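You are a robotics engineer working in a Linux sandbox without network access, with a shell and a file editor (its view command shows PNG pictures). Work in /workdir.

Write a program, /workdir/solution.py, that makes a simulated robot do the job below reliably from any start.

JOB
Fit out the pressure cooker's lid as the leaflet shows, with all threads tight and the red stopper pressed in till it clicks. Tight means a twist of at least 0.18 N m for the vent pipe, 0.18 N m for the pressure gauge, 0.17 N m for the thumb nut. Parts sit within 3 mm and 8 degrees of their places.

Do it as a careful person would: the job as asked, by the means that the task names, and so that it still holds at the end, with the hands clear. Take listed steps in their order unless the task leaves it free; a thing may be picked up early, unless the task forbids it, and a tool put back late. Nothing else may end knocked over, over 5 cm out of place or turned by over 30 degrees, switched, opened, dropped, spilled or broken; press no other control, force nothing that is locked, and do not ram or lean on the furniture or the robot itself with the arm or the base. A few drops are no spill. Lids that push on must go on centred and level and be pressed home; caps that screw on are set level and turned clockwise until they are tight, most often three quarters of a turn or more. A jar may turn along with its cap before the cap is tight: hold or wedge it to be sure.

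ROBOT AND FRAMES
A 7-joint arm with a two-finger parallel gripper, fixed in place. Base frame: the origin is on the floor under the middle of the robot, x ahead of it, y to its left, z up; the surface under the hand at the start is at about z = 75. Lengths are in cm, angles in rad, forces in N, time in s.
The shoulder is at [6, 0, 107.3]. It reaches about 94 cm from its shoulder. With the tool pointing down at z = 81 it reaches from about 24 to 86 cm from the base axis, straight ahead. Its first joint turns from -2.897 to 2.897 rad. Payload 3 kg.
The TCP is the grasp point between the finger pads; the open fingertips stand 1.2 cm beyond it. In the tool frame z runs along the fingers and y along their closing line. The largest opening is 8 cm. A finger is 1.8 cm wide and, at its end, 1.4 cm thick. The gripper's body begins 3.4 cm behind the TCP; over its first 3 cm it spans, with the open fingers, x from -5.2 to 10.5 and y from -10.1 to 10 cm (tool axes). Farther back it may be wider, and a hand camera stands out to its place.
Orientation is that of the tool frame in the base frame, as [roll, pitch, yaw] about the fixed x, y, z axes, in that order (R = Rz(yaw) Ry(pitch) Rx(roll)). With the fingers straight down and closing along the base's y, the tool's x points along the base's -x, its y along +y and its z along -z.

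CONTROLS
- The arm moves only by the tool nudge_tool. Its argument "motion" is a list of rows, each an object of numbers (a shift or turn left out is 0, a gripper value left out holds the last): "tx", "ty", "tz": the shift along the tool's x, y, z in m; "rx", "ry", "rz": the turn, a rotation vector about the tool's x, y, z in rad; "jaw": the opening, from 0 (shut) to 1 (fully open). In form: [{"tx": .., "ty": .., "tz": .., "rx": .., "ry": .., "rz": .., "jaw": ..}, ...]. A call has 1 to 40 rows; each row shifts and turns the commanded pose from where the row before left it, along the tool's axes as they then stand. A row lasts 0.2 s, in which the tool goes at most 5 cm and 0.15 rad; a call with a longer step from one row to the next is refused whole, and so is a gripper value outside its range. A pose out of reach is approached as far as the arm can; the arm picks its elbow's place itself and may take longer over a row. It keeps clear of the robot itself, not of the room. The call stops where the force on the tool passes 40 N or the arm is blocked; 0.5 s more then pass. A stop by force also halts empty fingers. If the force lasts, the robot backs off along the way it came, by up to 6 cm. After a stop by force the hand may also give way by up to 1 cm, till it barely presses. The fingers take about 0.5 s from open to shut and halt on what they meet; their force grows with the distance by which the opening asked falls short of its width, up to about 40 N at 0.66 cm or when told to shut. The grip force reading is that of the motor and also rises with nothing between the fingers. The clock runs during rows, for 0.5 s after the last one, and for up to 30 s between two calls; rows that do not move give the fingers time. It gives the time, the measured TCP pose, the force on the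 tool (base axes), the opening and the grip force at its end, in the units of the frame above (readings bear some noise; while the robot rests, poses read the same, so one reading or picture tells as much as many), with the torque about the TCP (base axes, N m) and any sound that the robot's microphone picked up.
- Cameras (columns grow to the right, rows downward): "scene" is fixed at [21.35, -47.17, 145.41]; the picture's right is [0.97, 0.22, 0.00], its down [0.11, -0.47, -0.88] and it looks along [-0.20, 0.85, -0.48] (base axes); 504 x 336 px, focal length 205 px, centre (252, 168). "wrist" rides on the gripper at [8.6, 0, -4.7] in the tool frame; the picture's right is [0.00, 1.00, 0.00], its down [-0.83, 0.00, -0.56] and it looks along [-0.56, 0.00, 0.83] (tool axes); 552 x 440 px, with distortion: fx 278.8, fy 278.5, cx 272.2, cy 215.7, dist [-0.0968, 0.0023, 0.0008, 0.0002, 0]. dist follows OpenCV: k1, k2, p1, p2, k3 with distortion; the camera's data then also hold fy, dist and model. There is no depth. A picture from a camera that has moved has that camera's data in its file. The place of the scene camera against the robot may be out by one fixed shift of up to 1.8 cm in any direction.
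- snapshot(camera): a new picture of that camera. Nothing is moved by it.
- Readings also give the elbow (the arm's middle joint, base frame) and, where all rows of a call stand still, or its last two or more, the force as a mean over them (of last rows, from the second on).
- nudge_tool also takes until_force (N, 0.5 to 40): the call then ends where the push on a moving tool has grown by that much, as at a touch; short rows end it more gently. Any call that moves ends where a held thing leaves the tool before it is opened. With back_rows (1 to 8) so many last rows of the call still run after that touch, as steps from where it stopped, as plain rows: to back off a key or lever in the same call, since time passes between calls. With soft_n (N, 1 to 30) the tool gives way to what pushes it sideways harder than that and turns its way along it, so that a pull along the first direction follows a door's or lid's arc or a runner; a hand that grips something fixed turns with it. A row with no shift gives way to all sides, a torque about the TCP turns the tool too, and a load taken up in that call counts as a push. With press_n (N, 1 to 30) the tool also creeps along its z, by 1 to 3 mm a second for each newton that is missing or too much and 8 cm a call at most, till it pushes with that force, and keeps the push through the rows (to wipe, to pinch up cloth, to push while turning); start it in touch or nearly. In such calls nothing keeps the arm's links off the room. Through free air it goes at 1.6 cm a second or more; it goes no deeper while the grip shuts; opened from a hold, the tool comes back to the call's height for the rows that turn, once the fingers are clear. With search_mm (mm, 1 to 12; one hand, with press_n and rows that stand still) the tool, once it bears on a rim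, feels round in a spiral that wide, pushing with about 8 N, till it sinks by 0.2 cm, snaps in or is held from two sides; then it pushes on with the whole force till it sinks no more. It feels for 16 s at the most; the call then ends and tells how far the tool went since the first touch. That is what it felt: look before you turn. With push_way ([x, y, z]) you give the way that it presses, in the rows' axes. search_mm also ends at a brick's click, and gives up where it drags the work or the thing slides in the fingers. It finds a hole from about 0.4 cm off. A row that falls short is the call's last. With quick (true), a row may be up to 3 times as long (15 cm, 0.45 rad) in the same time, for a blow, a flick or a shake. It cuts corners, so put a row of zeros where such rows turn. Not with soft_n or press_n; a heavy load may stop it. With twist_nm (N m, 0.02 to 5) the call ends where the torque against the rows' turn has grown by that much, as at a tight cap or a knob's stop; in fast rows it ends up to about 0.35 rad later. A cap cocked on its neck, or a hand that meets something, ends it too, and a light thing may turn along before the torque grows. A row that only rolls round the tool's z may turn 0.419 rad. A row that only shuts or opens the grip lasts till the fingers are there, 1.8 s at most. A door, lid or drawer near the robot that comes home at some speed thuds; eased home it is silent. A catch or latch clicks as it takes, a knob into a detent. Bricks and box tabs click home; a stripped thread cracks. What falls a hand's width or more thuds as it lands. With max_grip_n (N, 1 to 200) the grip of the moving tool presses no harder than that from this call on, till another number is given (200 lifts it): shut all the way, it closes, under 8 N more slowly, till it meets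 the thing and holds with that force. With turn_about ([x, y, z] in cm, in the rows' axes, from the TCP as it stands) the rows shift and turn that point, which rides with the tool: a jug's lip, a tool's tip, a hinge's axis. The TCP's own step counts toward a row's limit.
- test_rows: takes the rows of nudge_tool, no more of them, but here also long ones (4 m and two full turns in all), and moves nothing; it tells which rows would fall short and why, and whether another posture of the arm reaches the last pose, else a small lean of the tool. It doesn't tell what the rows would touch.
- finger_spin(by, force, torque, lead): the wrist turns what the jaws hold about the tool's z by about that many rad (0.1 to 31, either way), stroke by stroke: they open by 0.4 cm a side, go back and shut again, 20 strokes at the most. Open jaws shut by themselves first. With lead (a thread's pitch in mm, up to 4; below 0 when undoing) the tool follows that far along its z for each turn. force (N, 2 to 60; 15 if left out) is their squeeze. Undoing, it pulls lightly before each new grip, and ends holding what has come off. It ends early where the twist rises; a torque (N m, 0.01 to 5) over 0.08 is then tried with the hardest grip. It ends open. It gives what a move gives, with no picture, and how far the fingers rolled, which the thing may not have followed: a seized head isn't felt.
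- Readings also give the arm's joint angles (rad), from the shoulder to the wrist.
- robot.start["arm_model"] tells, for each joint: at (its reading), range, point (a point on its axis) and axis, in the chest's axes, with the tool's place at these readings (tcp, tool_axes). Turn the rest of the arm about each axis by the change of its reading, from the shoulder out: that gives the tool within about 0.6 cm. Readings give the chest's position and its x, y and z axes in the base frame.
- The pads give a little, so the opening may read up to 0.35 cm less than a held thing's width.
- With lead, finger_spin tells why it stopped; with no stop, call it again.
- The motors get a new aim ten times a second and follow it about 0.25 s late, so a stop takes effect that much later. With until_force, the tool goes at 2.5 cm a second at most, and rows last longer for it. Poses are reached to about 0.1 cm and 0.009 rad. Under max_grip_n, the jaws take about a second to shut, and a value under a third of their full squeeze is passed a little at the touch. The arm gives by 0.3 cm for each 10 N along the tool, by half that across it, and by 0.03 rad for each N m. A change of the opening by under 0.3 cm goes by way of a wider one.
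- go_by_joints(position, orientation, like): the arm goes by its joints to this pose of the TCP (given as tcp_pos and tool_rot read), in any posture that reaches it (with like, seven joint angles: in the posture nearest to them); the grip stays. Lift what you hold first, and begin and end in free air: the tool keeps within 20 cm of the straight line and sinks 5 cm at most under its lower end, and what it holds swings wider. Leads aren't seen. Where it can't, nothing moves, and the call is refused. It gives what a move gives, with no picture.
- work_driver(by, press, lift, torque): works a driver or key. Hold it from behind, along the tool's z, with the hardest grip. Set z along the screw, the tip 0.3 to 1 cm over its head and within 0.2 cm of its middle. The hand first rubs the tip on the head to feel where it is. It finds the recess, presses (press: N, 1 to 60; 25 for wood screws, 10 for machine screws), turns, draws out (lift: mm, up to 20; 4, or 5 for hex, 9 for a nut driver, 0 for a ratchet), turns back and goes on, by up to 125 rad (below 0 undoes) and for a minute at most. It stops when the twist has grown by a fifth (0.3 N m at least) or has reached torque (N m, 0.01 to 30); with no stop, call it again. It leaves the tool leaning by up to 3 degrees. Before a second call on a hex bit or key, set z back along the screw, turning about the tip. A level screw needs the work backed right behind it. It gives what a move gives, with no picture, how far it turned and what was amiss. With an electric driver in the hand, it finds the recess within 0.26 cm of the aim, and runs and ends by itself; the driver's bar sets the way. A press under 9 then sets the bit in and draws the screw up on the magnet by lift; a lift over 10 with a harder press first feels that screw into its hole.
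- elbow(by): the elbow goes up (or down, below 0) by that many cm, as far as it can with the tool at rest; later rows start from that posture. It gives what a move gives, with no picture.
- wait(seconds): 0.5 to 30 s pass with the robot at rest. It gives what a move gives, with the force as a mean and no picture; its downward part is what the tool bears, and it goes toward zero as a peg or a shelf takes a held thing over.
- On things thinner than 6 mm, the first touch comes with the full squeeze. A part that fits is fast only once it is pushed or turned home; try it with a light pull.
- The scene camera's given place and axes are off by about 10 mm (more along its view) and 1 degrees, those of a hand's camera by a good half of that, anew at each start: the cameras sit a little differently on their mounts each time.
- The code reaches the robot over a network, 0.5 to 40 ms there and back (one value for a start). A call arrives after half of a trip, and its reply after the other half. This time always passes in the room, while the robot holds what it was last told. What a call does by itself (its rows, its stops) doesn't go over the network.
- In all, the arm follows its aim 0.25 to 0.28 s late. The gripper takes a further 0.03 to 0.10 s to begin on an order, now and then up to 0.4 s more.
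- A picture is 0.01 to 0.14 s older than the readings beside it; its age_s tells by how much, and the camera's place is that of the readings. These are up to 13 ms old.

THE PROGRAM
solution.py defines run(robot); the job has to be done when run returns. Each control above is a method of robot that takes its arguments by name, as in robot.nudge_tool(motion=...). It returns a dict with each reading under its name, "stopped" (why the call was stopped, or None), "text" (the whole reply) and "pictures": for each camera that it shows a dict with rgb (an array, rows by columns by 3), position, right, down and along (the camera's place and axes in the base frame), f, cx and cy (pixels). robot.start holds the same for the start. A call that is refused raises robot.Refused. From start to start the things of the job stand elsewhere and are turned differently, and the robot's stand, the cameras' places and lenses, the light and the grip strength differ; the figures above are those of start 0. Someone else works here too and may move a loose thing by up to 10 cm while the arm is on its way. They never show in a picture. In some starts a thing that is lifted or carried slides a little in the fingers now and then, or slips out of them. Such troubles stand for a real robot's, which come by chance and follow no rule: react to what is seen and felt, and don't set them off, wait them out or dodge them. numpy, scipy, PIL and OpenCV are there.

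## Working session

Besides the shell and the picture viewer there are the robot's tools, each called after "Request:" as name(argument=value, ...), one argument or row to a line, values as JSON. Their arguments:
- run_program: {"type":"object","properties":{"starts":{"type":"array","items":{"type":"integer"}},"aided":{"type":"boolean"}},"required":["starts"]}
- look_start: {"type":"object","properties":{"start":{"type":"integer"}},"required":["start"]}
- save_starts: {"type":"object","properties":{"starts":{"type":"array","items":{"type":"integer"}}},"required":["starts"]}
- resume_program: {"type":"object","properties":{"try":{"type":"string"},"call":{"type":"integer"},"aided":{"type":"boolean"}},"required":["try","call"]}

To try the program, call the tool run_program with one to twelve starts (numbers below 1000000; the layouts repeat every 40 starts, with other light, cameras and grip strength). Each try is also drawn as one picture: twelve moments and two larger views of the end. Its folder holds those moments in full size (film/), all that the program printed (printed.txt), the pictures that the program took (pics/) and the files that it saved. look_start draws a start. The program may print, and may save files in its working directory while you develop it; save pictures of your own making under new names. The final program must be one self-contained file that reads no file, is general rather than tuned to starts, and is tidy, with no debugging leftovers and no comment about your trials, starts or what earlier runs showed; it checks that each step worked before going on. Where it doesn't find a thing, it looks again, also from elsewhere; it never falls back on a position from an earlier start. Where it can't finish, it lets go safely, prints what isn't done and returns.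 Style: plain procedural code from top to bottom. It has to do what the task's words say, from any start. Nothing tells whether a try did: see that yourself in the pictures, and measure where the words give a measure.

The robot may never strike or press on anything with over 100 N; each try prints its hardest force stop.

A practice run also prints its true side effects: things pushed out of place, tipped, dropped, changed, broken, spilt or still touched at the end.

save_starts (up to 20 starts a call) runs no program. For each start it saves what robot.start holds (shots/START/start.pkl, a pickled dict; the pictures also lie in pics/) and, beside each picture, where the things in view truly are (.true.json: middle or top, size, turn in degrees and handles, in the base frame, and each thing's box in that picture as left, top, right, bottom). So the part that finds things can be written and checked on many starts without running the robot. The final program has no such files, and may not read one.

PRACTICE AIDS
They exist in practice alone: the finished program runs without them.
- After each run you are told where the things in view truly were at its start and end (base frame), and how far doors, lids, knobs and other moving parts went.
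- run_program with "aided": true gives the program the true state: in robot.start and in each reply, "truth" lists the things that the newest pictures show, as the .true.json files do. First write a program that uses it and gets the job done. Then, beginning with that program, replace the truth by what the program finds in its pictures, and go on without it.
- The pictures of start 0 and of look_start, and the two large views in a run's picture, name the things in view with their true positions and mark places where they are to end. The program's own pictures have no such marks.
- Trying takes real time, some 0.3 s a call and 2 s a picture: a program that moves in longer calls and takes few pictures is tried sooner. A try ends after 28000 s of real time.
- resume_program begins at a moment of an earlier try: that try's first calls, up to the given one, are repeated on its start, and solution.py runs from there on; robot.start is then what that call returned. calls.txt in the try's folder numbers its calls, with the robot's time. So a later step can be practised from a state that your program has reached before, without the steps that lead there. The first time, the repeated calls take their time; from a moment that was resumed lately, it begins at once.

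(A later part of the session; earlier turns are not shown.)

```bash
cd /workdir; cp -r src v/src_035; grep -n "=====\|grasp\|set down\|close \|put at\|gripped" data/035_start301/notes.txt | sed -n 1,200p | awk '/heat shield/{f=1} f' | head -50; echo; grep -n "=====\|grasp\|set down\|close \|put at\|gripped\|nearby\|surveyed" data/035_start290/notes.txt | awk '/heat shield/{f=1} f' | head -70; cat src/s34_search.py | sed -n 1,185p
```

```text
133:[482] ===== heat shield t 1035 clock 726.1
134:[493] close heat shield 0.73 [73.72  6.51 77.19] 0.28
136:[493] grasp (True, False, array([3. , 0. , 0.9]), 0, 0, 4.56, array([-2.2 , 12.81]))
138:[498] gripped 3.17 3.16 [ 0.07  0.08 -0.07]
139:[499] set down (array([75.49, 13.45, 77.21]), 2, 2, array([-2.13,  9.46]))
140:[501] put at [ 0.    0.04 -0.02]
141:[503] ===== heat shield t 1079 clock 773.6
142:[512] close heat shield 0.72 [77.65 11.29 76.2 ] 0.54
144:[512] grasp (True, False, array([3. , 0. , 0.9]), 0, 0, 4.56, array([-2.17,  8.96]))
146:[517] gripped 3.13 3.16 [-0.01 -0.06 -0.06]
147:[518] set down (array([75.55, 13.39, 77.22]), 2, 2, array([-2.13,  9.41]))
148:[520] put at [0.09 0.02 0.06]
149:[522] ===== heat shield t 1135 clock 818.9
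150:[531] close heat shield 0.74 [77.82 11.22 76.2 ] 0.69
152:[531] grasp (True, False, array([3. , 0. , 0.9]), 0, 0, 4.56, array([-2.17,  8.81]))
154:[536] gripped 3.15 3.16 [-0.07 -0.03  0.02]
155:[537] set down (array([75.62, 13.31, 77.09]), 0, 0, array([-2.17,  8.88]))
156:[539] put at [-0.09 -0.09  0.02]
157:[541] ===== heat shield t 1179 clock 862.2
158:[550] close heat shield 0.74 [77.58 11.13 76.19] 0.57
160:[550] grasp (True, False, array([3. , 0. , 0.9]), 0, 0, 4.56, array([-2.17,  9.06]))
162:[555] gripped 3.12 3.16 [-0.05 -0.03 -0.05]
163:[556] set down (array([75.61, 13.32, 77.07]), 0, 0, array([-2.17,  8.89]))
164:[558] put at [ 0.03 -0.09 -0.04]
165:[560] ===== heat shield t 1243 clock 906.8
166:[569] close heat shield 0.73 [77.85 11.16 76.19] 0.87
168:[569] grasp (True, False, array([3. , 0. , 0.9]), 0, 0, 4.56, array([-2.18,  8.8 ]))
170:[574] gripped 3.12 3.16 [ 0.04  0.06 -0.03]
171:[575] set down (array([75.55, 13.39, 77.07]), 0, 0, array([-2.17,  8.94]))
172:[577] put at [ 0.11  0.03 -0.03]
173:[579] ===== heat shield t 1293 clock 951.4
174:[588] close heat shield 0.74 [77.83 11.25 76.21] 0.62
176:[588] grasp (True, False, array([3. , 0. , 0.9]), 0, 0, 4.56, array([-2.17,  8.8 ]))
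178:[593] gripped 3.15 3.16 [-0.03  0.04 -0.  ]
179:[594] set down (array([75.6 , 13.34, 77.07]), 0, 0, array([-2.17,  8.9 ]))
180:[596] put at [0.09 0.04 0.05]
181:[598] ===== heat shield t 1367 clock 997.0
182:[607] close heat shield 0.73 [77.79 11.3  76.2 ] 0.66
184:[607] grasp (True, False, array([3. , 0. , 0.9]), 0, 0, 4.56, array([-2.17,  8.83]))
186:[613] gripped 3.12 3.16 [ 0.07  0.06 -0.05]
187:[614] set down (array([75.53, 13.41, 77.07]), 0, 0, array([-2.17,  8.95]))
188:[617] put at [ 0.06  0.08 -0.03]
189:[619] ===== heat shield t 1440 clock 1044.0
190:[628] close heat shield 0.75 [77.78 11.32 76.19] 0.54
192:[628] grasp (True, False, array([3. , 0. , 0.9]), 0, 0, 4.56, array([-2.17,  8.84]))
194:[634] gripped 3.13 3.16 [0.04 0.03 0.05]
195:[635] set down (array([75.54, 13.39, 77.12]), 0, 0, array([-2.17,  8.95]))
196:[637] put at [ 0.01  0.13 -0.  ]
197:[639] ===== heat shield t 1508 clock 1091.1
198:[649] close heat shield 0.73 [77.7  11.33 76.2 ] 0.54

156:[590] ===== heat shield t 1204 clock 872.3
157:[602] close heat shield 0.69 [ 49.99 -27.49  77.18] 0.72
159:[602] grasp (True, True, array([-1.49,  0.  ,  0.7 ]), 8, 8, 4.56, array([-1.82,  6.37]))
161:[607] gripped 3.15 3.16 [-0.01 -0.01 -0.01]
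163:[611] ===== heat shield t 1231 clock 911.2
164:[620] close heat shield 0.74 [51.94 -5.03 79.18] 0.53
166:[620] grasp (True, False, array([-1.49,  0.  ,  1.2 ]), 8, 8, 4.56, array([-1.81,  6.96]))
168:[625] gripped 3.12 3.16 [ 0.03  0.07 -0.01]
169:[626] set down (array([ 61.11, -29.61,  77.17]), 0, 8, array([-1.85, 11.64]))
170:[629] put at [-0.   -0.04  0.01]
171:[631] ===== heat shield t 1297 clock 958.6
172:[640] close heat shield 0.73 [ 61.74 -28.15  76.18] 1.02
174:[640] grasp (True, True, array([0. , 0. , 0.9]), 0, 0, 4.56, array([-1.66, 11.21]))
176:[645] gripped 3.11 3.16 [-0.    0.06  0.04]
178:[649] ===== heat shield t 1322 clock 991.4
179:[658] close heat shield 0.71 [53.62 -4.35 79.66] 162.06
181:[658] grasp (False, False, array([-2.94,  0.  ,  0.55]), 162, 0, np.float64(7.1), array([-1.25,  7.21]))
183:[664] gripped 3.25 5.7 [ 0.05 -0.16 -0.08]
184:[666] set down (array([ 61.16, -29.82,  84.38]), 131, 50, array([-0.87,  9.94]))
185:[668] put at [-0.04 -0.11  2.7 ]
186:[670] ===== heat shield t 1454 clock 1052.0
187:[680] close heat shield 0.37 [ 61.37 -35.54  76.16] 1.24
188:[689] nearby heat shield 0.7
189:[699] close heat shield 0.69 [ 61.64 -38.06  76.18] 0.58
191:[699] grasp (True, True, array([0. , 0. , 0.9]), 0, 0, 4.56, array([-2.3 , 12.34]))
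193:[705] gripped 3.14 3.16 [-0.02  0.02  0.01]
195:[709] ===== heat shield t 1552 clock 1128.2
196:[718] close heat shield 0.77 [52.91 -7.39 80.37] 89.85
198:[718] grasp (False, False, array([ 0.  , -0.  ,  0.55]), 90, 0, np.float64(2.4), array([-1.73,  7.72]))
200:[723] gripped 0.78 1.0 [ 0.03  0.01 -0.  ]
201:[724] set down (array([ 60.13, -28.53,  82.45]), 89, 50, array([-2.47,  8.44]))
202:[727] put at [0.03 0.08 0.05]
203:[729] ===== heat shield t 1588 clock 1167.9
204:[738] close heat shield 0.33 [ 59.65 -28.13  80.36] 68.76
205:[747] nearby heat shield 0.38
207:[780] surveyed for heat shield 0.4
208:[789] close heat shield 0.31 [ 63.4  -49.07  76.41] 77.81
209:[798] nearby heat shield 0.32
211:[831] surveyed for heat shield 0.39
212:[841] close heat shield 0.18 [ 57.27 -59.6   75.93] 19.16
213:[850] nearby heat shield 0.21
215:[883] surveyed for heat shield 0.35
216:[892] close heat shield 0.29 [ 66.08 -49.09  76.67] 99.84
217:[901] nearby heat shield 0.31


# ---------------------------------------------------------------- finding the parts

def level_grid(centre, reach, cell):
    """The points of a level square about the centre; x grows with the columns and y with the rows."""
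    ticks = np.arange(-round(reach / cell), round(reach / cell) + 1) * cell
    return np.dstack([*np.meshgrid(ticks, ticks), np.zeros((len(ticks), len(ticks)))]) + centre


def laid_out(view, grid):
    """A view laid onto a level grid, in true colours, and where it shows the room."""
    pixels = project(view, grid)
    return sample(view["image"], pixels) / state["white"], in_picture(view, pixels)


def paint_of(image, paint, cell):
    """How much each cell of a laid-out view looks like the paint, from 0 to 1."""
    hue, colour, light = cv2.split(cv2.cvtColor(image, cv2.COLOR_RGB2HSV))
    if paint in PAINTS:
        middle, width, least, most = PAINTS[paint]
        return (np.clip(2 - np.abs((hue - middle + 180) % 360 - 180) / width, 0, 1)
                * np.clip(np.minimum(colour / least, most / (colour + 1e-3)) * 4 - 3, 0, 1))
    light = np.log(light + 8)
    if paint in ("black", "dial"):
        window = np.ones((int(6 / cell) | 1,) * 2)
        contrast = cv2.morphologyEx(light, cv2.MORPH_BLACKHAT, window)
        if paint == "dial":
            contrast = np.maximum(contrast, cv2.morphologyEx(light, cv2.MORPH_TOPHAT, window))
        return np.clip(contrast * 2 - 0.4, 0, 1) * np.clip(2 - colour / 0.25, 0, 1)
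    dx, dy = (cv2.Sobel(light, cv2.CV_32F, *order, scale=0.125 / cell) for order in ((1, 0), (0, 1)))
    size = dx * dx + dy * dy + 0.06
    xx, yy, xy = (cv2.GaussianBlur(term / size, (0, 0), 0.9 / cell) for term in (dx * dx, dy * dy, dx * dy))
    return xx + yy - np.hypot(xx - yy, 2 * xy)


def seen_at_height(layer, view, centre, cell, rise, scaled=True):
    """A layer laid out at the centre's height, as it would lie so much higher."""
    eye = camera_of(view)[:3, 3] - centre
    gain, middle = eye[2] / (eye[2] - rise), (len(layer) - 1) / 2
    shift = (1 - gain) * (eye[:2] / cell + scaled * middle)
    matrix = np.column_stack([np.eye(2) * (gain if scaled else 1), shift])
    return cv2.warpAffine(layer, matrix, layer.shape[1::-1], flags=cv2.INTER_LINEAR | cv2.WARP_INVERSE_MAP)


def spots_of(paint, size, views, centre, reach, rises, cell=0.2):
    """Places where the views agree on a spot of the paint and size, the clearest first."""
    grid = level_grid(centre, reach, cell)
    total = np.zeros((len(rises), *grid.shape[:2], 2), np.float32)
    for view in views:
        image, free = laid_out(view, grid)
        layer = paint_of(image, paint, cell)
        layer = cv2.GaussianBlur(layer, (0, 0), size / cell) - 0.7 * cv2.GaussianBlur(layer, (0, 0), 3 * size / cell)
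        ways = unit(camera_of(view)[:3, 3] - grid)
        trust = (cv2.erode(free, np.ones((9, 9))) * ways[..., 2] ** 2).astype(np.float32)
        layer = np.dstack([np.sqrt(np.maximum(layer, 0)) * trust, trust])
        total += [seen_at_height(layer, view, centre, cell, rise) for rise in rises]
    votes = total[..., 0] / (total[..., 1] + 0.5)
    best = votes.max(axis=0)
    rows, columns = np.nonzero((best == cv2.dilate(best, np.ones((11, 11)))) & (best > 0.08))
    places = grid[rows, columns] + np.outer(np.array(rises)[votes.argmax(axis=0)[rows, columns]], UP)
    order = np.argsort(-best[rows, columns])
    return places[order], best[rows, columns][order]


def stencil(name, pose, view, centre, half, cell):
    """What a part should look like in a laid-out view: the run of its edges, and its paint."""
    shape, eye = SHAPES[name], camera_of(view)[:3, 3]

    def cells(points):
        points = outof(pose, points)
        flat = eye + (points - eye) * ((centre[2] - eye[2]) / (points[:, 2:] - eye[2]))
        return (flat - centre)[:, :2] / cell + half

    points, ways, shown = edges_of(shape, into(pose, eye))
    at = cells(points[shown])
    along = unit(cells(points[shown] + 0.02 * ways[shown]) - at)
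    layers = np.zeros((2 * half + 1, 2 * half + 1, 3), np.float32)
    columns, rows = np.clip(np.rint(at), 0, 2 * half).astype(int).T
    layers[rows, columns, :2] = np.column_stack([along[:, 1] ** 2 - along[:, 0] ** 2, -2 * along[:, 0] * along[:, 1]])
    count = np.count_nonzero(layers[..., 0])
    if PARTS[name]["paint"] in PAINTS:
        painted = np.zeros(layers.shape[:2], np.float32)
        for corners in pieces_of(PAINTED.get(name, shape)):
            cv2.fillConvexPoly(painted, cv2.convexHull(np.rint(cells(corners)).astype(np.int32)), 1.0)
        contrast = painted - cv2.GaussianBlur(painted, (0, 0), 0.3 / cell)
        layers[..., 2] = contrast * PAINT_WEIGHT * count / (np.sum(contrast * painted) + 1e-6)
    return layers, count


def search(name, centre, reach, turns, views):
    """The part's best place about the centre for each of the turns: poses and scores, the best first."""
    middle, radius = ball_of(SHAPES[name])
    cell = 0.1 if radius < 4 else 0.16
    half, rises = int(radius * 1.35 / cell) + 5, np.arange(-1.2, 1.3, 0.2)
    span = round(reach / cell) + 10
    grid, fields = level_grid(centre, (span + half) * cell, cell), []
    for view in views:
        image, free = laid_out(view, grid)
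        field = np.dstack([cv2.GaussianBlur(grain_of(image), (0, 0), 0.9), paint_of(image, PARTS[name]["paint"], cell)])
        fields.append(field * free[..., None])
    poses, scores = [], []
    for axes in turns:
        pose, total, counts = pose_of(axes, centre - axes @ middle), 0, 0
        for view, field in zip(views, fields):
            layers, count = stencil(name, pose, view, centre, half, cell)
            match = cv2.matchTemplate(field, layers, cv2.TM_CCORR)
            stack = np.array([seen_at_height(match, view, centre, cell, rise, False) for rise in rises])
            total += stack[:, 10:-10, 10:-10]
            counts += count
        level, row, column = np.unravel_index(total.argmax(), total.shape)
        pose[:3, 3] += [(column - span + 10) * cell, (row - span + 10) * cell, rises[level]]
        poses.append(pose)
        scores.append(total.max() / counts)
    order = np.argsort(scores)[::-1]
    return np.array(poses)[order], np.array(scores)[order]


def turns_of(name):
    """Ways in which a part may stand or lie."""
    if not PARTS[name]["round"]:
        rolls = np.radians([0, 90, 180, 270])[:2 if PARTS[name]["flips"] else 4]
        return [turn([0, 0, yaw]) @ turn([roll, 0, 0]) for roll in rolls for yaw in np.radians(np.arange(0, 180, 5))]
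    tilts = np.radians([0, 22, 45, 67, 90, 113, 135, 158, 180])[:5 if PARTS[name]["flips"] else 9]
    return [turn(tilt * heading(yaw)) for tilt in tilts
            for yaw in np.linspace(0, 2 * np.pi, int(17 * np.sin(tilt)) + 1, endpoint=False)]


def middle_of(name, pose):
    return outof(pose, ball_of(SHAPES[name])[0])


def under_gauge(points):
    """How far each point lies in under the head of the gauge, once that is fitted."""
    local = into(state["lid"], points) - [*DIAL, 0]
    fitted = any(part["name"] == "gauge" and part["fast"] for part in state["parts"])
    return (2.65 - np.hypot(*local[:, :2].T)).clip(0) * (local[:, 2] < 2.9) * fitted


def afloat(name, pose):
    """How far a part in this pose would hang over, or sink into, whatever it should rest on."""
    skin = outof(pose, skin_of(name)[::5])
    depths = under_gauge(skin)
    gaps = skin[:, 2] - np.where((depths > 0) & (depths < 1.3), state["lid"][2, 3], ground_at(state["floor"], skin))
    return max(gaps.min(), -np.percentile(gaps, 4), 0)


def slanted(name, pose, views):
    """A long part's level pose, rolled, pitched and turned as fits the views best."""
    for spans, counts in (((0, 0.6, 0.24), (1, 9, 7)), ((0.6, 0, 0), (9, 1, 1)), ((0.12, 0.1, 0.04), (3, 3, 3))):
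        along, across = pose[:3, 0], unit(np.cross(UP, pose[:3, 0]))
        angles = itertools.product(*(np.linspace(-span, span, count) for span, count in zip(spans, counts)))
        turns = [turn(yaw * UP) @ turn(pitch * across) @ turn(roll * along) for roll, pitch, yaw in angles]
        pose = search(name, middle_of(name, pose), 1.5, turns @ pose[:3, :3], views)[0][0]
    return pose


def sharpened(name, pose, views):
    """A part's pose made exact from a rough one, and the worth of its fit (0 to 1)."""
    for angle in (0.17, 0.08):
        turns = [pose[:3, :3] @ turn(angle * heading(yaw)) for yaw in np.arange(6) * np.pi / 3]
        pose = search(name, middle_of(name, pose), 0.3, [pose[:3, :3]] + turns, views)[0][0]
    pose, support = fit(SHAPES[name], pose, views, [1, 1, 1, 0.4, 0.4, 0.4], (4, 3, 3, 2, 2))
    score = search(name, middle_of(name, pose), 0, [pose[:3, :3]], views)[1][0]
    best = 1 + PAINT_WEIGHT if PARTS[name]["paint"] in PAINTS else 1
    return pose, (support + score) / (1 + best) - 0.4 * max(afloat(name, pose) - 0.2, 0)


def unlike(poses, count):
    """The first few of the poses whose axes point different ways."""
    picks = []
    for pose in poses:
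        if len(picks) < count and all(pose[:3, 2] @ pick[:3, 2] < 0.9 for pick in picks):
            picks.append(pose)
    return picks


def recognise(name, centre, reach, views, guesses=()):
    """The pose in which a part near the centre fits the views best, and the worth of that fit."""
    poses, scores = search(name, centre, reach, turns_of(name), views)
    scores = scores - [0.3 * max(afloat(name, pose) - 0.4, 0) - 0.05 * (pose[2, 2] > 0.99) for pose in poses]
    found = [sharpened(name, pose, views) for pose in [*unlike(poses[np.argsort(-scores)], 5), *guesses]]
    if not PARTS[name]["round"] and max(worth for _, worth in found) < SURE + 0.13:
        found += [sharpened(name, slanted(name, pose, views), views) for pose in unlike(poses, 5)]
    return max(found, key=lambda item: item[1])
```

```bash
cd /workdir; grep -n "=====\|grasp\|set down\|close \|put at\|gripped" data/026_start221/notes.txt | awk '/===== heat shield/{f=1} f' | head -20; grep "found" data/026_start221/notes.txt data/035_start301/notes.txt; cat tools/stress2.py; sed -n 1,197p src/s40_arm.py
```

```text
110:[348] ===== heat shield t 1010 clock 583.1
111:[358] close heat shield 0.71 [73.67  6.53 77.21] 0.38
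112:[358] grasp (False, False, array([ 0.65, -0.  ,  1.  ]), 5, 5, 8.0, array([-1.84, 12.58]))
114:[363] gripped 3.12 6.7 [-0.03 -0.17  0.  ]
115:[364] set down (array([77.33, 11.98, 77.17]), 0, 5, array([-1.71,  7.81]))
116:[366] put at [-0.09  0.13  0.  ]
117:[368] ===== heat shield t 1061 clock 631.0
118:[377] close heat shield 0.71 [77.54 11.33 76.22] 0.87
119:[377] grasp (True, True, array([0. , 0. , 0.9]), 0, 0, 4.56, array([-1.81,  7.37]))
121:[382] gripped 3.12 3.16 [-0.04 -0.    0.03]
128:[397] ===== handle t 1110 clock 679.9
129:[407] close handle 0.67 [72.49  0.99 78.22] 0.42
130:[407] grasp (True, True, array([0.  , 0.  , 0.25]), 0, 0, 7.9, array([-0.75, 13.39]))
132:[412] gripped 6.59 6.5 [ 0.04 -0.06 -0.06]
140:[426] ===== thumb nut t 1157 clock 731.6
141:[437] close thumb nut 0.76 [65.59  0.25 76.52] 0.92
143:[437] grasp (True, True, array([0. , 0. , 0.6]), 0, 0, 3.7, array([-0.79, 10.22]))
145:[442] gripped 2.21 2.3 [0.06 0.04 0.1 ]
187:[571] ===== thumb nut t 1532 clock 961.4
188:[581] close thumb nut 0.77 [67.59 -9.75 75.72] 0.93
data/026_start221/notes.txt:[51] found heat shield 0.64 [73.64  6.57 77.16]
data/026_start221/notes.txt:[51] found handle 0.66 [72.45  1.   78.27]
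data/026_start221/notes.txt:[51] found weight 0.58 [30.69 45.56 77.39]
data/026_start221/notes.txt:[51] found stopper 0.66 [45.64 55.85 77.03]
data/026_start221/notes.txt:[51] found washer 0.75 [28.27 40.43 77.08]
data/026_start221/notes.txt:[51] found washer 0.66 [21.34 46.16 77.07]
data/026_start221/notes.txt:[51] found gauge 0.73 [19.06 33.07 76.73]
data/026_start221/notes.txt:[51] found lock pin 0.57 [33.85 39.97 77.55]
data/026_start221/notes.txt:[51] found thumb nut 0.68 [65.57  0.27 76.49]
data/026_start221/notes.txt:[51] found thumb nut 0.66 [67.54 -9.75 75.68]
data/026_start221/notes.txt:[51] found vent pipe 0.53 [15.46 41.23 77.05]
data/035_start301/notes.txt:[53] found heat shield 0.64 [73.69  6.54 77.12]
data/035_start301/notes.txt:[53] found handle 0.64 [72.46  0.98 78.25]
data/035_start301/notes.txt:[53] found weight 0.57 [30.68 45.54 77.31]
data/035_start301/notes.txt:[53] found stopper 0.65 [45.66 55.85 76.93]
data/035_start301/notes.txt:[53] found washer 0.74 [28.27 40.34 77.03]
data/035_start301/notes.txt:[53] found washer 0.67 [21.32 46.09 77.03]
data/035_start301/notes.txt:[53] found gauge 0.75 [19.09 32.98 76.74]
data/035_start301/notes.txt:[53] found lock pin 0.62 [33.84 39.89 77.49]
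data/035_start301/notes.txt:[53] found thumb nut 0.65 [65.65  0.23 76.49]
data/035_start301/notes.txt:[53] found thumb nut 0.7 [67.58 -9.73 75.67]
data/035_start301/notes.txt:[53] found vent pipe 0.57 [15.49 41.1  77.19]
_NAMES={'washer':'fibre washer','weight':'valve weight','handle':'lid handle','gauge':'pressure gauge','stopper':'safety stopper'}
_DROPS={"heat shield":3,"handle":1}
_insert,_locate,_pick=insert,locate,pick_up
_G={}
def locate(robot,part):
    ok=_locate(robot,part)
    tt=[t for t in (_L.truth or []) if t['name']==_NAMES.get(part['name'],part['name'])]
    if ok and tt:
        m=middle_of(part['name'],part['pose']);t=min(tt,key=lambda t:np.linalg.norm(m-t['centre']))
        debug("CHECK",part['name'],part.get('drops',0),'err',np.linalg.norm(m-t['centre']),'tilt',round(np.degrees(tilt_of(part['pose']))),t.get('tilt'),t['centre'],t['yaw'])
    elif not ok: debug("CHECK",part['name'],part.get('drops',0),'LOST')
    if ok: part.setdefault('origin',part['pose'][:3,3].copy())
    return ok
def insert(robot,part):
    rng=_G.setdefault('rng',np.random.default_rng(int(abs(state['lid'][0,3])*1e4)))
    grip=state['grip']
    part.setdefault('todo',_DROPS.get(part['name'],int(rng.random()<.4)))
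    if part.setdefault('drops',0)>=part['todo'] or not grip or not grip['direct']:
        return _insert(robot,part)
    part['drops']+=1;facts=PARTS[part['name']]
    tool=plan_seat(part,grip['held'],grip['width'],maps_of(obstacles(part)))[0]
    if tool is None: return False
    t=rng.uniform(.2,1.0)
    goal=raised(tool,facts['mouth']-facts['seat']+2.2)
    goal[:2,3]=part['origin'][:2]*(1-t)+t*goal[:2,3]+rng.normal(0,1.5,2)
    goal[2,3]=goal[2,3]*t+(1-t)*80
    if not facts['round']: goal=rolled(goal,rng.normal(0,.3))
    goal=raised(goal,lifts_for(goal[None],state['opening'])[0])
    if travel(robot,goal) and state['grip']:
        state['grip']=None;part['pose']=state['tool']@grip['held']
        set_jaws(robot,min(grip['width']+.6,8));act(robot,'wait',seconds=1.2)
        debug('DROPPED',part['name'],t,state['tool'][:3,3])
    return False


# ---------------------------------------------------------------- the arm

def act(robot, control, **arguments):
    """Run a control and note its readings."""
    reply = getattr(robot, control)(**arguments)
    note(reply)
    return reply


def note(reply):
    state["tool"] = pose_of(Rotation.from_euler("xyz", reply["tool_rot"]).as_matrix(), reply["tcp_pos"])
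    state["opening"], state["elbow"] = reply["opening"], np.array(reply["elbow"])
    state["heard"] += "".join(line for line in reply["text"].splitlines() if line.startswith("heard"))


def bearing_of(place):
    return np.arctan2(place[1] - state["shoulder"][1], place[0] - state["shoulder"][0])


def range_of(place):
    return np.hypot(*(np.asarray(place)[:2] - state["shoulder"][:2]))


def around(bearing, distance, height):
    return np.array([*(state["shoulder"][:2] + distance * heading(bearing)[:2]), height])


def heading(yaw):
    return np.array([np.cos(yaw), np.sin(yaw), 0.0])


def hand_down(place, yaw):
    """The tool pointing down, with its camera looking along the yaw."""
    return pose_of(turn([0, 0, yaw]) @ DOWN, place)


def aim_camera(target, yaw, distance, slope):
    """The tool's pose from which the camera looks at the target, along the yaw and down by the slope."""
    axes = turn([0, 0, yaw]) @ turn([0, slope - CAMERA_SLOPE, 0]) @ DOWN
    eye = target + distance * (np.sin(slope) * UP - np.cos(slope) * heading(yaw))
    return pose_of(axes, eye - axes @ CAMERA_ON_TOOL[:3, 3])


def posture(tools):
    """For tool poses: the wrist's centre, the forearm's way, the last joint's angle, and the slack to the limits."""
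    x, y, z, place = np.moveaxis(tools[..., :3, :], -1, 0)
    flange = place - HAND_LENGTH * z - state["shoulder"]
    offset = unit(flange * [1, 1, 0])
    for _ in range(5):
        wrist = flange - WRIST_OFFSET * offset
        span, level = np.linalg.norm(wrist, axis=-1), unit(wrist * [1, 1, 0])
        bend = np.arccos(np.clip((span ** 2 + FOREARM ** 2 - UPPER_ARM ** 2) / (2 * span * FOREARM), -1, 1))
        pitch = (np.arcsin(wrist[..., 2] / span) - bend - FOREARM_KINK)[..., None]
        forearm, over = np.cos(pitch) * level + np.sin(pitch) * UP, np.cos(pitch) * UP - np.sin(pitch) * level
        offset = unit(np.cross(z, np.cross(forearm + 0.12 * over, z)))
    roll = wrap(np.arctan2(np.sum(offset * y, axis=-1), -np.sum(offset * x, axis=-1)) + WRIST_MIDDLE) - WRIST_MIDDLE
    slack = np.min([LONGEST_SPAN - span, span - SHORTEST_SPAN, 10 * (WRIST_TRAVEL - np.abs(roll + WRIST_MIDDLE)),
                    20 * (0.04 - np.sum(z * over, axis=-1))], axis=0)
    return wrist + state["shoulder"], forearm, roll, slack


def lean_and_yaw(pose):
    """A tool's orientation as a lean from straight down and a yaw within the wrist's travel."""
    lean = turn_between(-UP, pose[:3, 2])
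    ahead = -lean.T @ pose[:3, 0]
    middle = bearing_of(pose[:3, 3]) - posture(pose)[2]
    return cv2.Rodrigues(lean)[0].ravel(), middle + wrap(np.arctan2(ahead[1], ahead[0]) - middle)


def backed(tool, distance):
    """The tool's pose drawn back along its fingers."""
    return pose_of(tool[:3, :3], tool[:3, 3] - distance * tool[:3, 2])


def rolled(tool, angle):
    """The tool's pose turned about its fingers; pointing down, that is clockwise from above."""
    return tool @ upright(np.zeros(3), angle)


def hover(place, yaw, height):
    """The tool aimed at a place from so far off, leaning as little as the arm's reach allows."""
    sideways = np.cross(heading(bearing_of(place)), UP)
    tools = [backed(pose_of(turn(lean * sideways) @ hand_down(place, yaw)[:3, :3], place), height)
             for lean in sorted(np.arange(-0.4, 0.75, 0.05), key=abs)]
    return tools[np.argmax(np.minimum(posture(np.array(tools))[3], 1.5))]


def within_reach(tool):
    """The same pose, drawn toward the shoulder as far as the arm's length calls for."""
    wrist = posture(tool)[0] - state["shoulder"]
    excess = max(np.linalg.norm(wrist) - LONGEST_SPAN, 0)
    return pose_of(tool[:3, :3], tool[:3, 3] - 1.2 * excess * unit(wrist * [1, 1, 0]))


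def line_of(start, goal, step=3.5):
    """Poses from start to goal that keep off the robot's stand and unwind the wrist the right way."""
    (lean0, yaw0), (lean1, yaw1) = lean_and_yaw(start), lean_and_yaw(goal)
    shift = goal[:3, 3] - start[:3, 3]
    swing = np.hypot(np.linalg.norm(lean1 - lean0), yaw1 - yaw0)
    count = int(max(np.linalg.norm(shift) / step, swing / 0.11)) + 1
    nearest = min(36.0, range_of(start[:3, 3]), range_of(goal[:3, 3]))
    poses = []
    for t in np.arange(1, count + 1) / count:
        place = start[:3, 3] + t * shift
        place = around(bearing_of(place), max(range_of(place), nearest - 0.05), place[2])
        axes = turn(lean0 + t * (lean1 - lean0)) @ hand_down(place, yaw0 + t * (yaw1 - yaw0))[:3, :3]
        poses.append(pose_of(axes, place))
    return poses


def step_between(start, goal):
    """The shift and the turn from one pose to another, along the axes of the first."""
    return into(start, goal[:3, 3]), Rotation.from_matrix(start[:3, :3].T @ goal[:3, :3]).as_rotvec()


def in_short_steps(poses):
    """The same way from the commanded pose on, in steps that fit into a row."""
    steps = []
    for start, goal in zip([state["aim"], *poses], poses):
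        shift, spin = step_between(start, goal)
        only_rolls = np.allclose([*shift, *spin[:2]], 0)
        count = int(max(np.linalg.norm(shift) / 4.6, np.linalg.norm(spin) / (0.41 if only_rolls else 0.14))) + 1
        steps += [start @ pose_of(turn(spin * k / count), shift * k / count) for k in range(1, count)] + [goal]
    return steps


def follow(robot, poses, opening=None, after=0, **options):
    """Take the tool through the poses till something stops it, with the opening after so many; gives the last reply."""
    poses = in_short_steps(poses)
    for first in range(0, len(poses), 40):
        rows = []
        for pose in poses[first:first + 40]:
            shift, spin = step_between(state["aim"], pose)
            values = zip(("tx", "ty", "tz", "rx", "ry", "rz"), [*(shift / 100), *spin])
            rows.append({key: float(value) for key, value in values if abs(value) > 1e-8})
            state["aim"] = pose
        if opening is not None:
            rows[max(after - first, 0)]["jaw"] = float(np.clip(opening / WIDEST, 0, 1))
        reply = act(robot, "nudge_tool", motion=rows, **options)
        if reply["stopped"] or not close_to(state["tool"], state["aim"], 1.0, 0.05):
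            state["aim"] = state["tool"]
            break
    check_grip(robot)
    return reply


def check_grip(robot):
    """Notice when a held part has left the fingers, or lies otherwise between them."""
    grip = state["grip"]
    if grip and state["opening"] < grip["width"] - 0.5:
        act(robot, "wait", seconds=1.2)
        debug("grip changed", grip["width"], state["opening"], state["tool"][:3, 3])  # DEV
        grip.update(width=round(state["opening"], 1), direct=False)
        if state["opening"] < 0.35:
            grip["part"]["pose"], state["grip"] = state["tool"] @ grip["held"], None


def close_to(pose, other, distance, angle):
    shift, spin = step_between(pose, other)
    return np.linalg.norm(shift) < distance and np.linalg.norm(spin) < angle


def move(robot, goal, step=3.5, **options):
    return follow(robot, line_of(state["aim"], goal, step), **options)


def trim_aim():
    """Bring the reckoned commanded pose nearer to where the free tool has come to rest."""
    shift, spin = step_between(state["aim"], state["tool"])
    state["aim"] = state["aim"] @ pose_of(turn(spin / 2), shift / 2)


def look(robot):
    """Let the arm come to rest and take a picture with the hand's camera."""
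    act(robot, "wait", seconds=0.5)
    view = view_of(robot.snapshot(camera="wrist")["pictures"]["wrist"], state["opening"])
    if state["grip"]:
        corners = [outof(state["grip"]["held"], piece) for piece in pieces_of(SHAPES[state["grip"]["part"]["name"]])]
        view["held"] = np.array([[some.min(axis=0), some.max(axis=0)] for some in corners])
    trim_aim()
    return view


def set_jaws(robot, opening, **options):
    return act(robot, "nudge_tool", motion=[{"jaw": float(np.clip(opening / WIDEST, 0, 1))}], **options)


def raise_elbow(robot):
    """Bring the elbow back over the line from shoulder to wrist, if it has wandered."""
    aside = heading(bearing_of(posture(state["tool"])[0]) + np.pi / 2)
    if abs((state["elbow"] - state["shoulder"]) @ aside) > 4:
        try:
            act(robot, "elbow", by=20)
        except robot.Refused:
            pass
```

```bash
cd /workdir; for d in data/035_*; do echo "== $d"; awk '/===== gauge/{f=1} /===== stopper/{f=0} f' $d/notes.txt | grep "broke\|tightened\|screwed" | cut -c1-110; done
```

```text
== data/035_start280
[439] tightened 7 0.34 0.42 1.78 3.3 [-0.03 -0.04]
[440] screwed [0.42] 20.65
== data/035_start282
[235] broke off 4.73 [ 0.2  0.  -0. ] [0.51, -0.1, 0.13]
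[235] tightened 0 0.0 0.0 0.2 0.2 [0. 0.]
[240] broke off 4.64 [ 0.2 -0.1 -0. ] [0.74, -0.19, 0.3]
[240] tightened 0 0.0 0.0 0.22 0.22 [0. 0.]
[246] broke off 4.69 [-0.2 -0.3  0. ] [-0.67, 0.1, 0.24]
[246] tightened 1 0.42 0.0 1.3 2.25 [ 0.01 -0.  ]
[252] broke off 4.65 [-2.6 -2.8  0. ] [-0.47, 0.13, 0.4]
[252] tightened 1 0.2 0.0 4.89 5.95 [-0.03  0.  ]
[257] broke off 4.66 [ 4.4 -1.3 -0. ] [0.51, -0.11, 0.36]
[257] tightened 0 0.0 0.0 4.59 4.59 [0. 0.]
[265] tightened 4 0.48 0.48 2.83 5.3 [-0.06 -0.  ]
[266] screwed [0.48] 35.4
== data/035_start286
[416] broke off 4.7 [ 1.8  1.2 -0. ] [0.41, -0.11, 0.29]
[416] tightened 1 0.15 0.0 2.21 2.25 [ 0.01 -0.  ]
[421] broke off 4.68 [ 1.8  0.8 -0. ] [-0.48, 0.23, 0.47]
[421] tightened 0 0.0 0.0 1.97 1.97 [0. 0.]
[428] tightened 3 0.58 0.43 0.67 1.0 [ 0.   -0.01]
[429] screwed [0.43] 26.55
== data/035_start290
[495] broke off 4.67 [-0.1 -1.   0. ] [0.12, -0.4, 0.51]
[495] tightened 5 0.25 0.22 1.1 1.99 [-0.01 -0.01]
[500] tightened 3 0.52 0.39 2.18 3.49 [-0.01 -0.02]
[501] screwed [0.22 0.39] 23.6
== data/035_start291
[359] tightened 8 0.32 0.42 1.38 3.1 [-0.05 -0.03]
[360] screwed [0.42] 20.65
== data/035_start294
[495] broke off 4.66 [-0.6  0.2  0. ] [-0.51, 0.08, 0.05]
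[495] tightened 1 0.14 0.0 0.57 0.63 [ 0. -0.]
[502] broke off 4.72 [ 1.2 -0.1  0. ] [0.57, -0.2, 0.28]
[502] tightened 2 0.01 0.0 3.27 4.63 [-0.05  0.  ]
[508] broke off 4.68 [-0.8 -3.2  0. ] [-0.46, 0.13, 0.52]
[508] tightened 1 0.24 0.0 4.18 5.06 [-0.02 -0.01]
[513] broke off 4.67 [-2.  -6.7  0. ] [0.55, -0.26, 0.48]
[513] tightened 0 0.0 0.0 6.99 6.99 [0. 0.]
[520] tightened 3 0.69 0.52 2.64 3.67 [-0.03 -0.03]
[521] screwed [0.52] 32.45
== data/035_start299
[395] broke off 4.66 [ 0.9  2.5 -0. ] [-0.33, 0.19, 0.41]
[395] tightened 3 0.25 0.18 1.92 2.91 [ 0.02 -0.01]
[398] broke off 4.72 [-1.8 -3.7  0. ] [-0.4, 0.15, 0.48]
[398] tightened 0 0.0 0.0 4.11 4.11 [0. 0.]
[403] broke off 4.67 [-0.6 -3.9  0. ] [0.58, -0.07, 0.36]
[403] tightened 0 0.0 0.0 3.95 3.95 [0. 0.]
[411] tightened 4 0.42 0.42 1.9 3.14 [-0.01  0.01]
[412] screwed [0.42] 29.5
== data/035_start301
[400] broke off 4.68 [-0.9 -1.6  0. ] [-0.55, 0.3, 0.17]
[400] tightened 1 0.18 0.0 2.33 2.83 [-0.01 -0.01]
[407] broke off 4.69 [-0.7  0.3  0. ] [-0.44, 0.24, 0.32]
[407] tightened 2 0.31 0.12 0.95 1.04 [ 0.   -0.01]
[416] tightened 5 0.4 0.4 1.27 3.36 [-0.01 -0.01]
[417] screwed [0.4] 26.55
== data/035_start306
[524] tightened 8 0.28 0.38 0.9 2.41 [-0.01  0.01]
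[525] screwed [0.38] 20.65
== data/035_start309
[567] tightened 10 0.28 0.41 2.19 3.97 [-0.08 -0.03]
[568] screwed [0.41] 20.65
== data/035_start311
[594] broke off 4.74 [ 0.6 -1.6  0. ] [-0.28, 0.23, 0.46]
[594] tightened 3 0.23 0.17 1.89 3.07 [ 0.01 -0.02]
[600] tightened 4 0.43 0.43 2.79 4.74 [-0.01 -0.05]
[601] screwed [0.17 0.43] 23.6
== data/035_start315
[440] broke off 4.71 [-0.7 -2.1  0. ] [-0.13, 0.45, 0.08]
[440] tightened 0 0.0 0.0 2.21 2.21 [0. 0.]
[445] broke off 4.67 [-2.3 -2.5  0. ] [-0.14, 0.45, 0.3]
[445] tightened 0 0.0 0.0 3.4 3.4 [0. 0.]
[453] tightened 4 0.55 0.52 1.01 1.49 [-0.01 -0.01]
[454] screwed [0.52] 26.55
```

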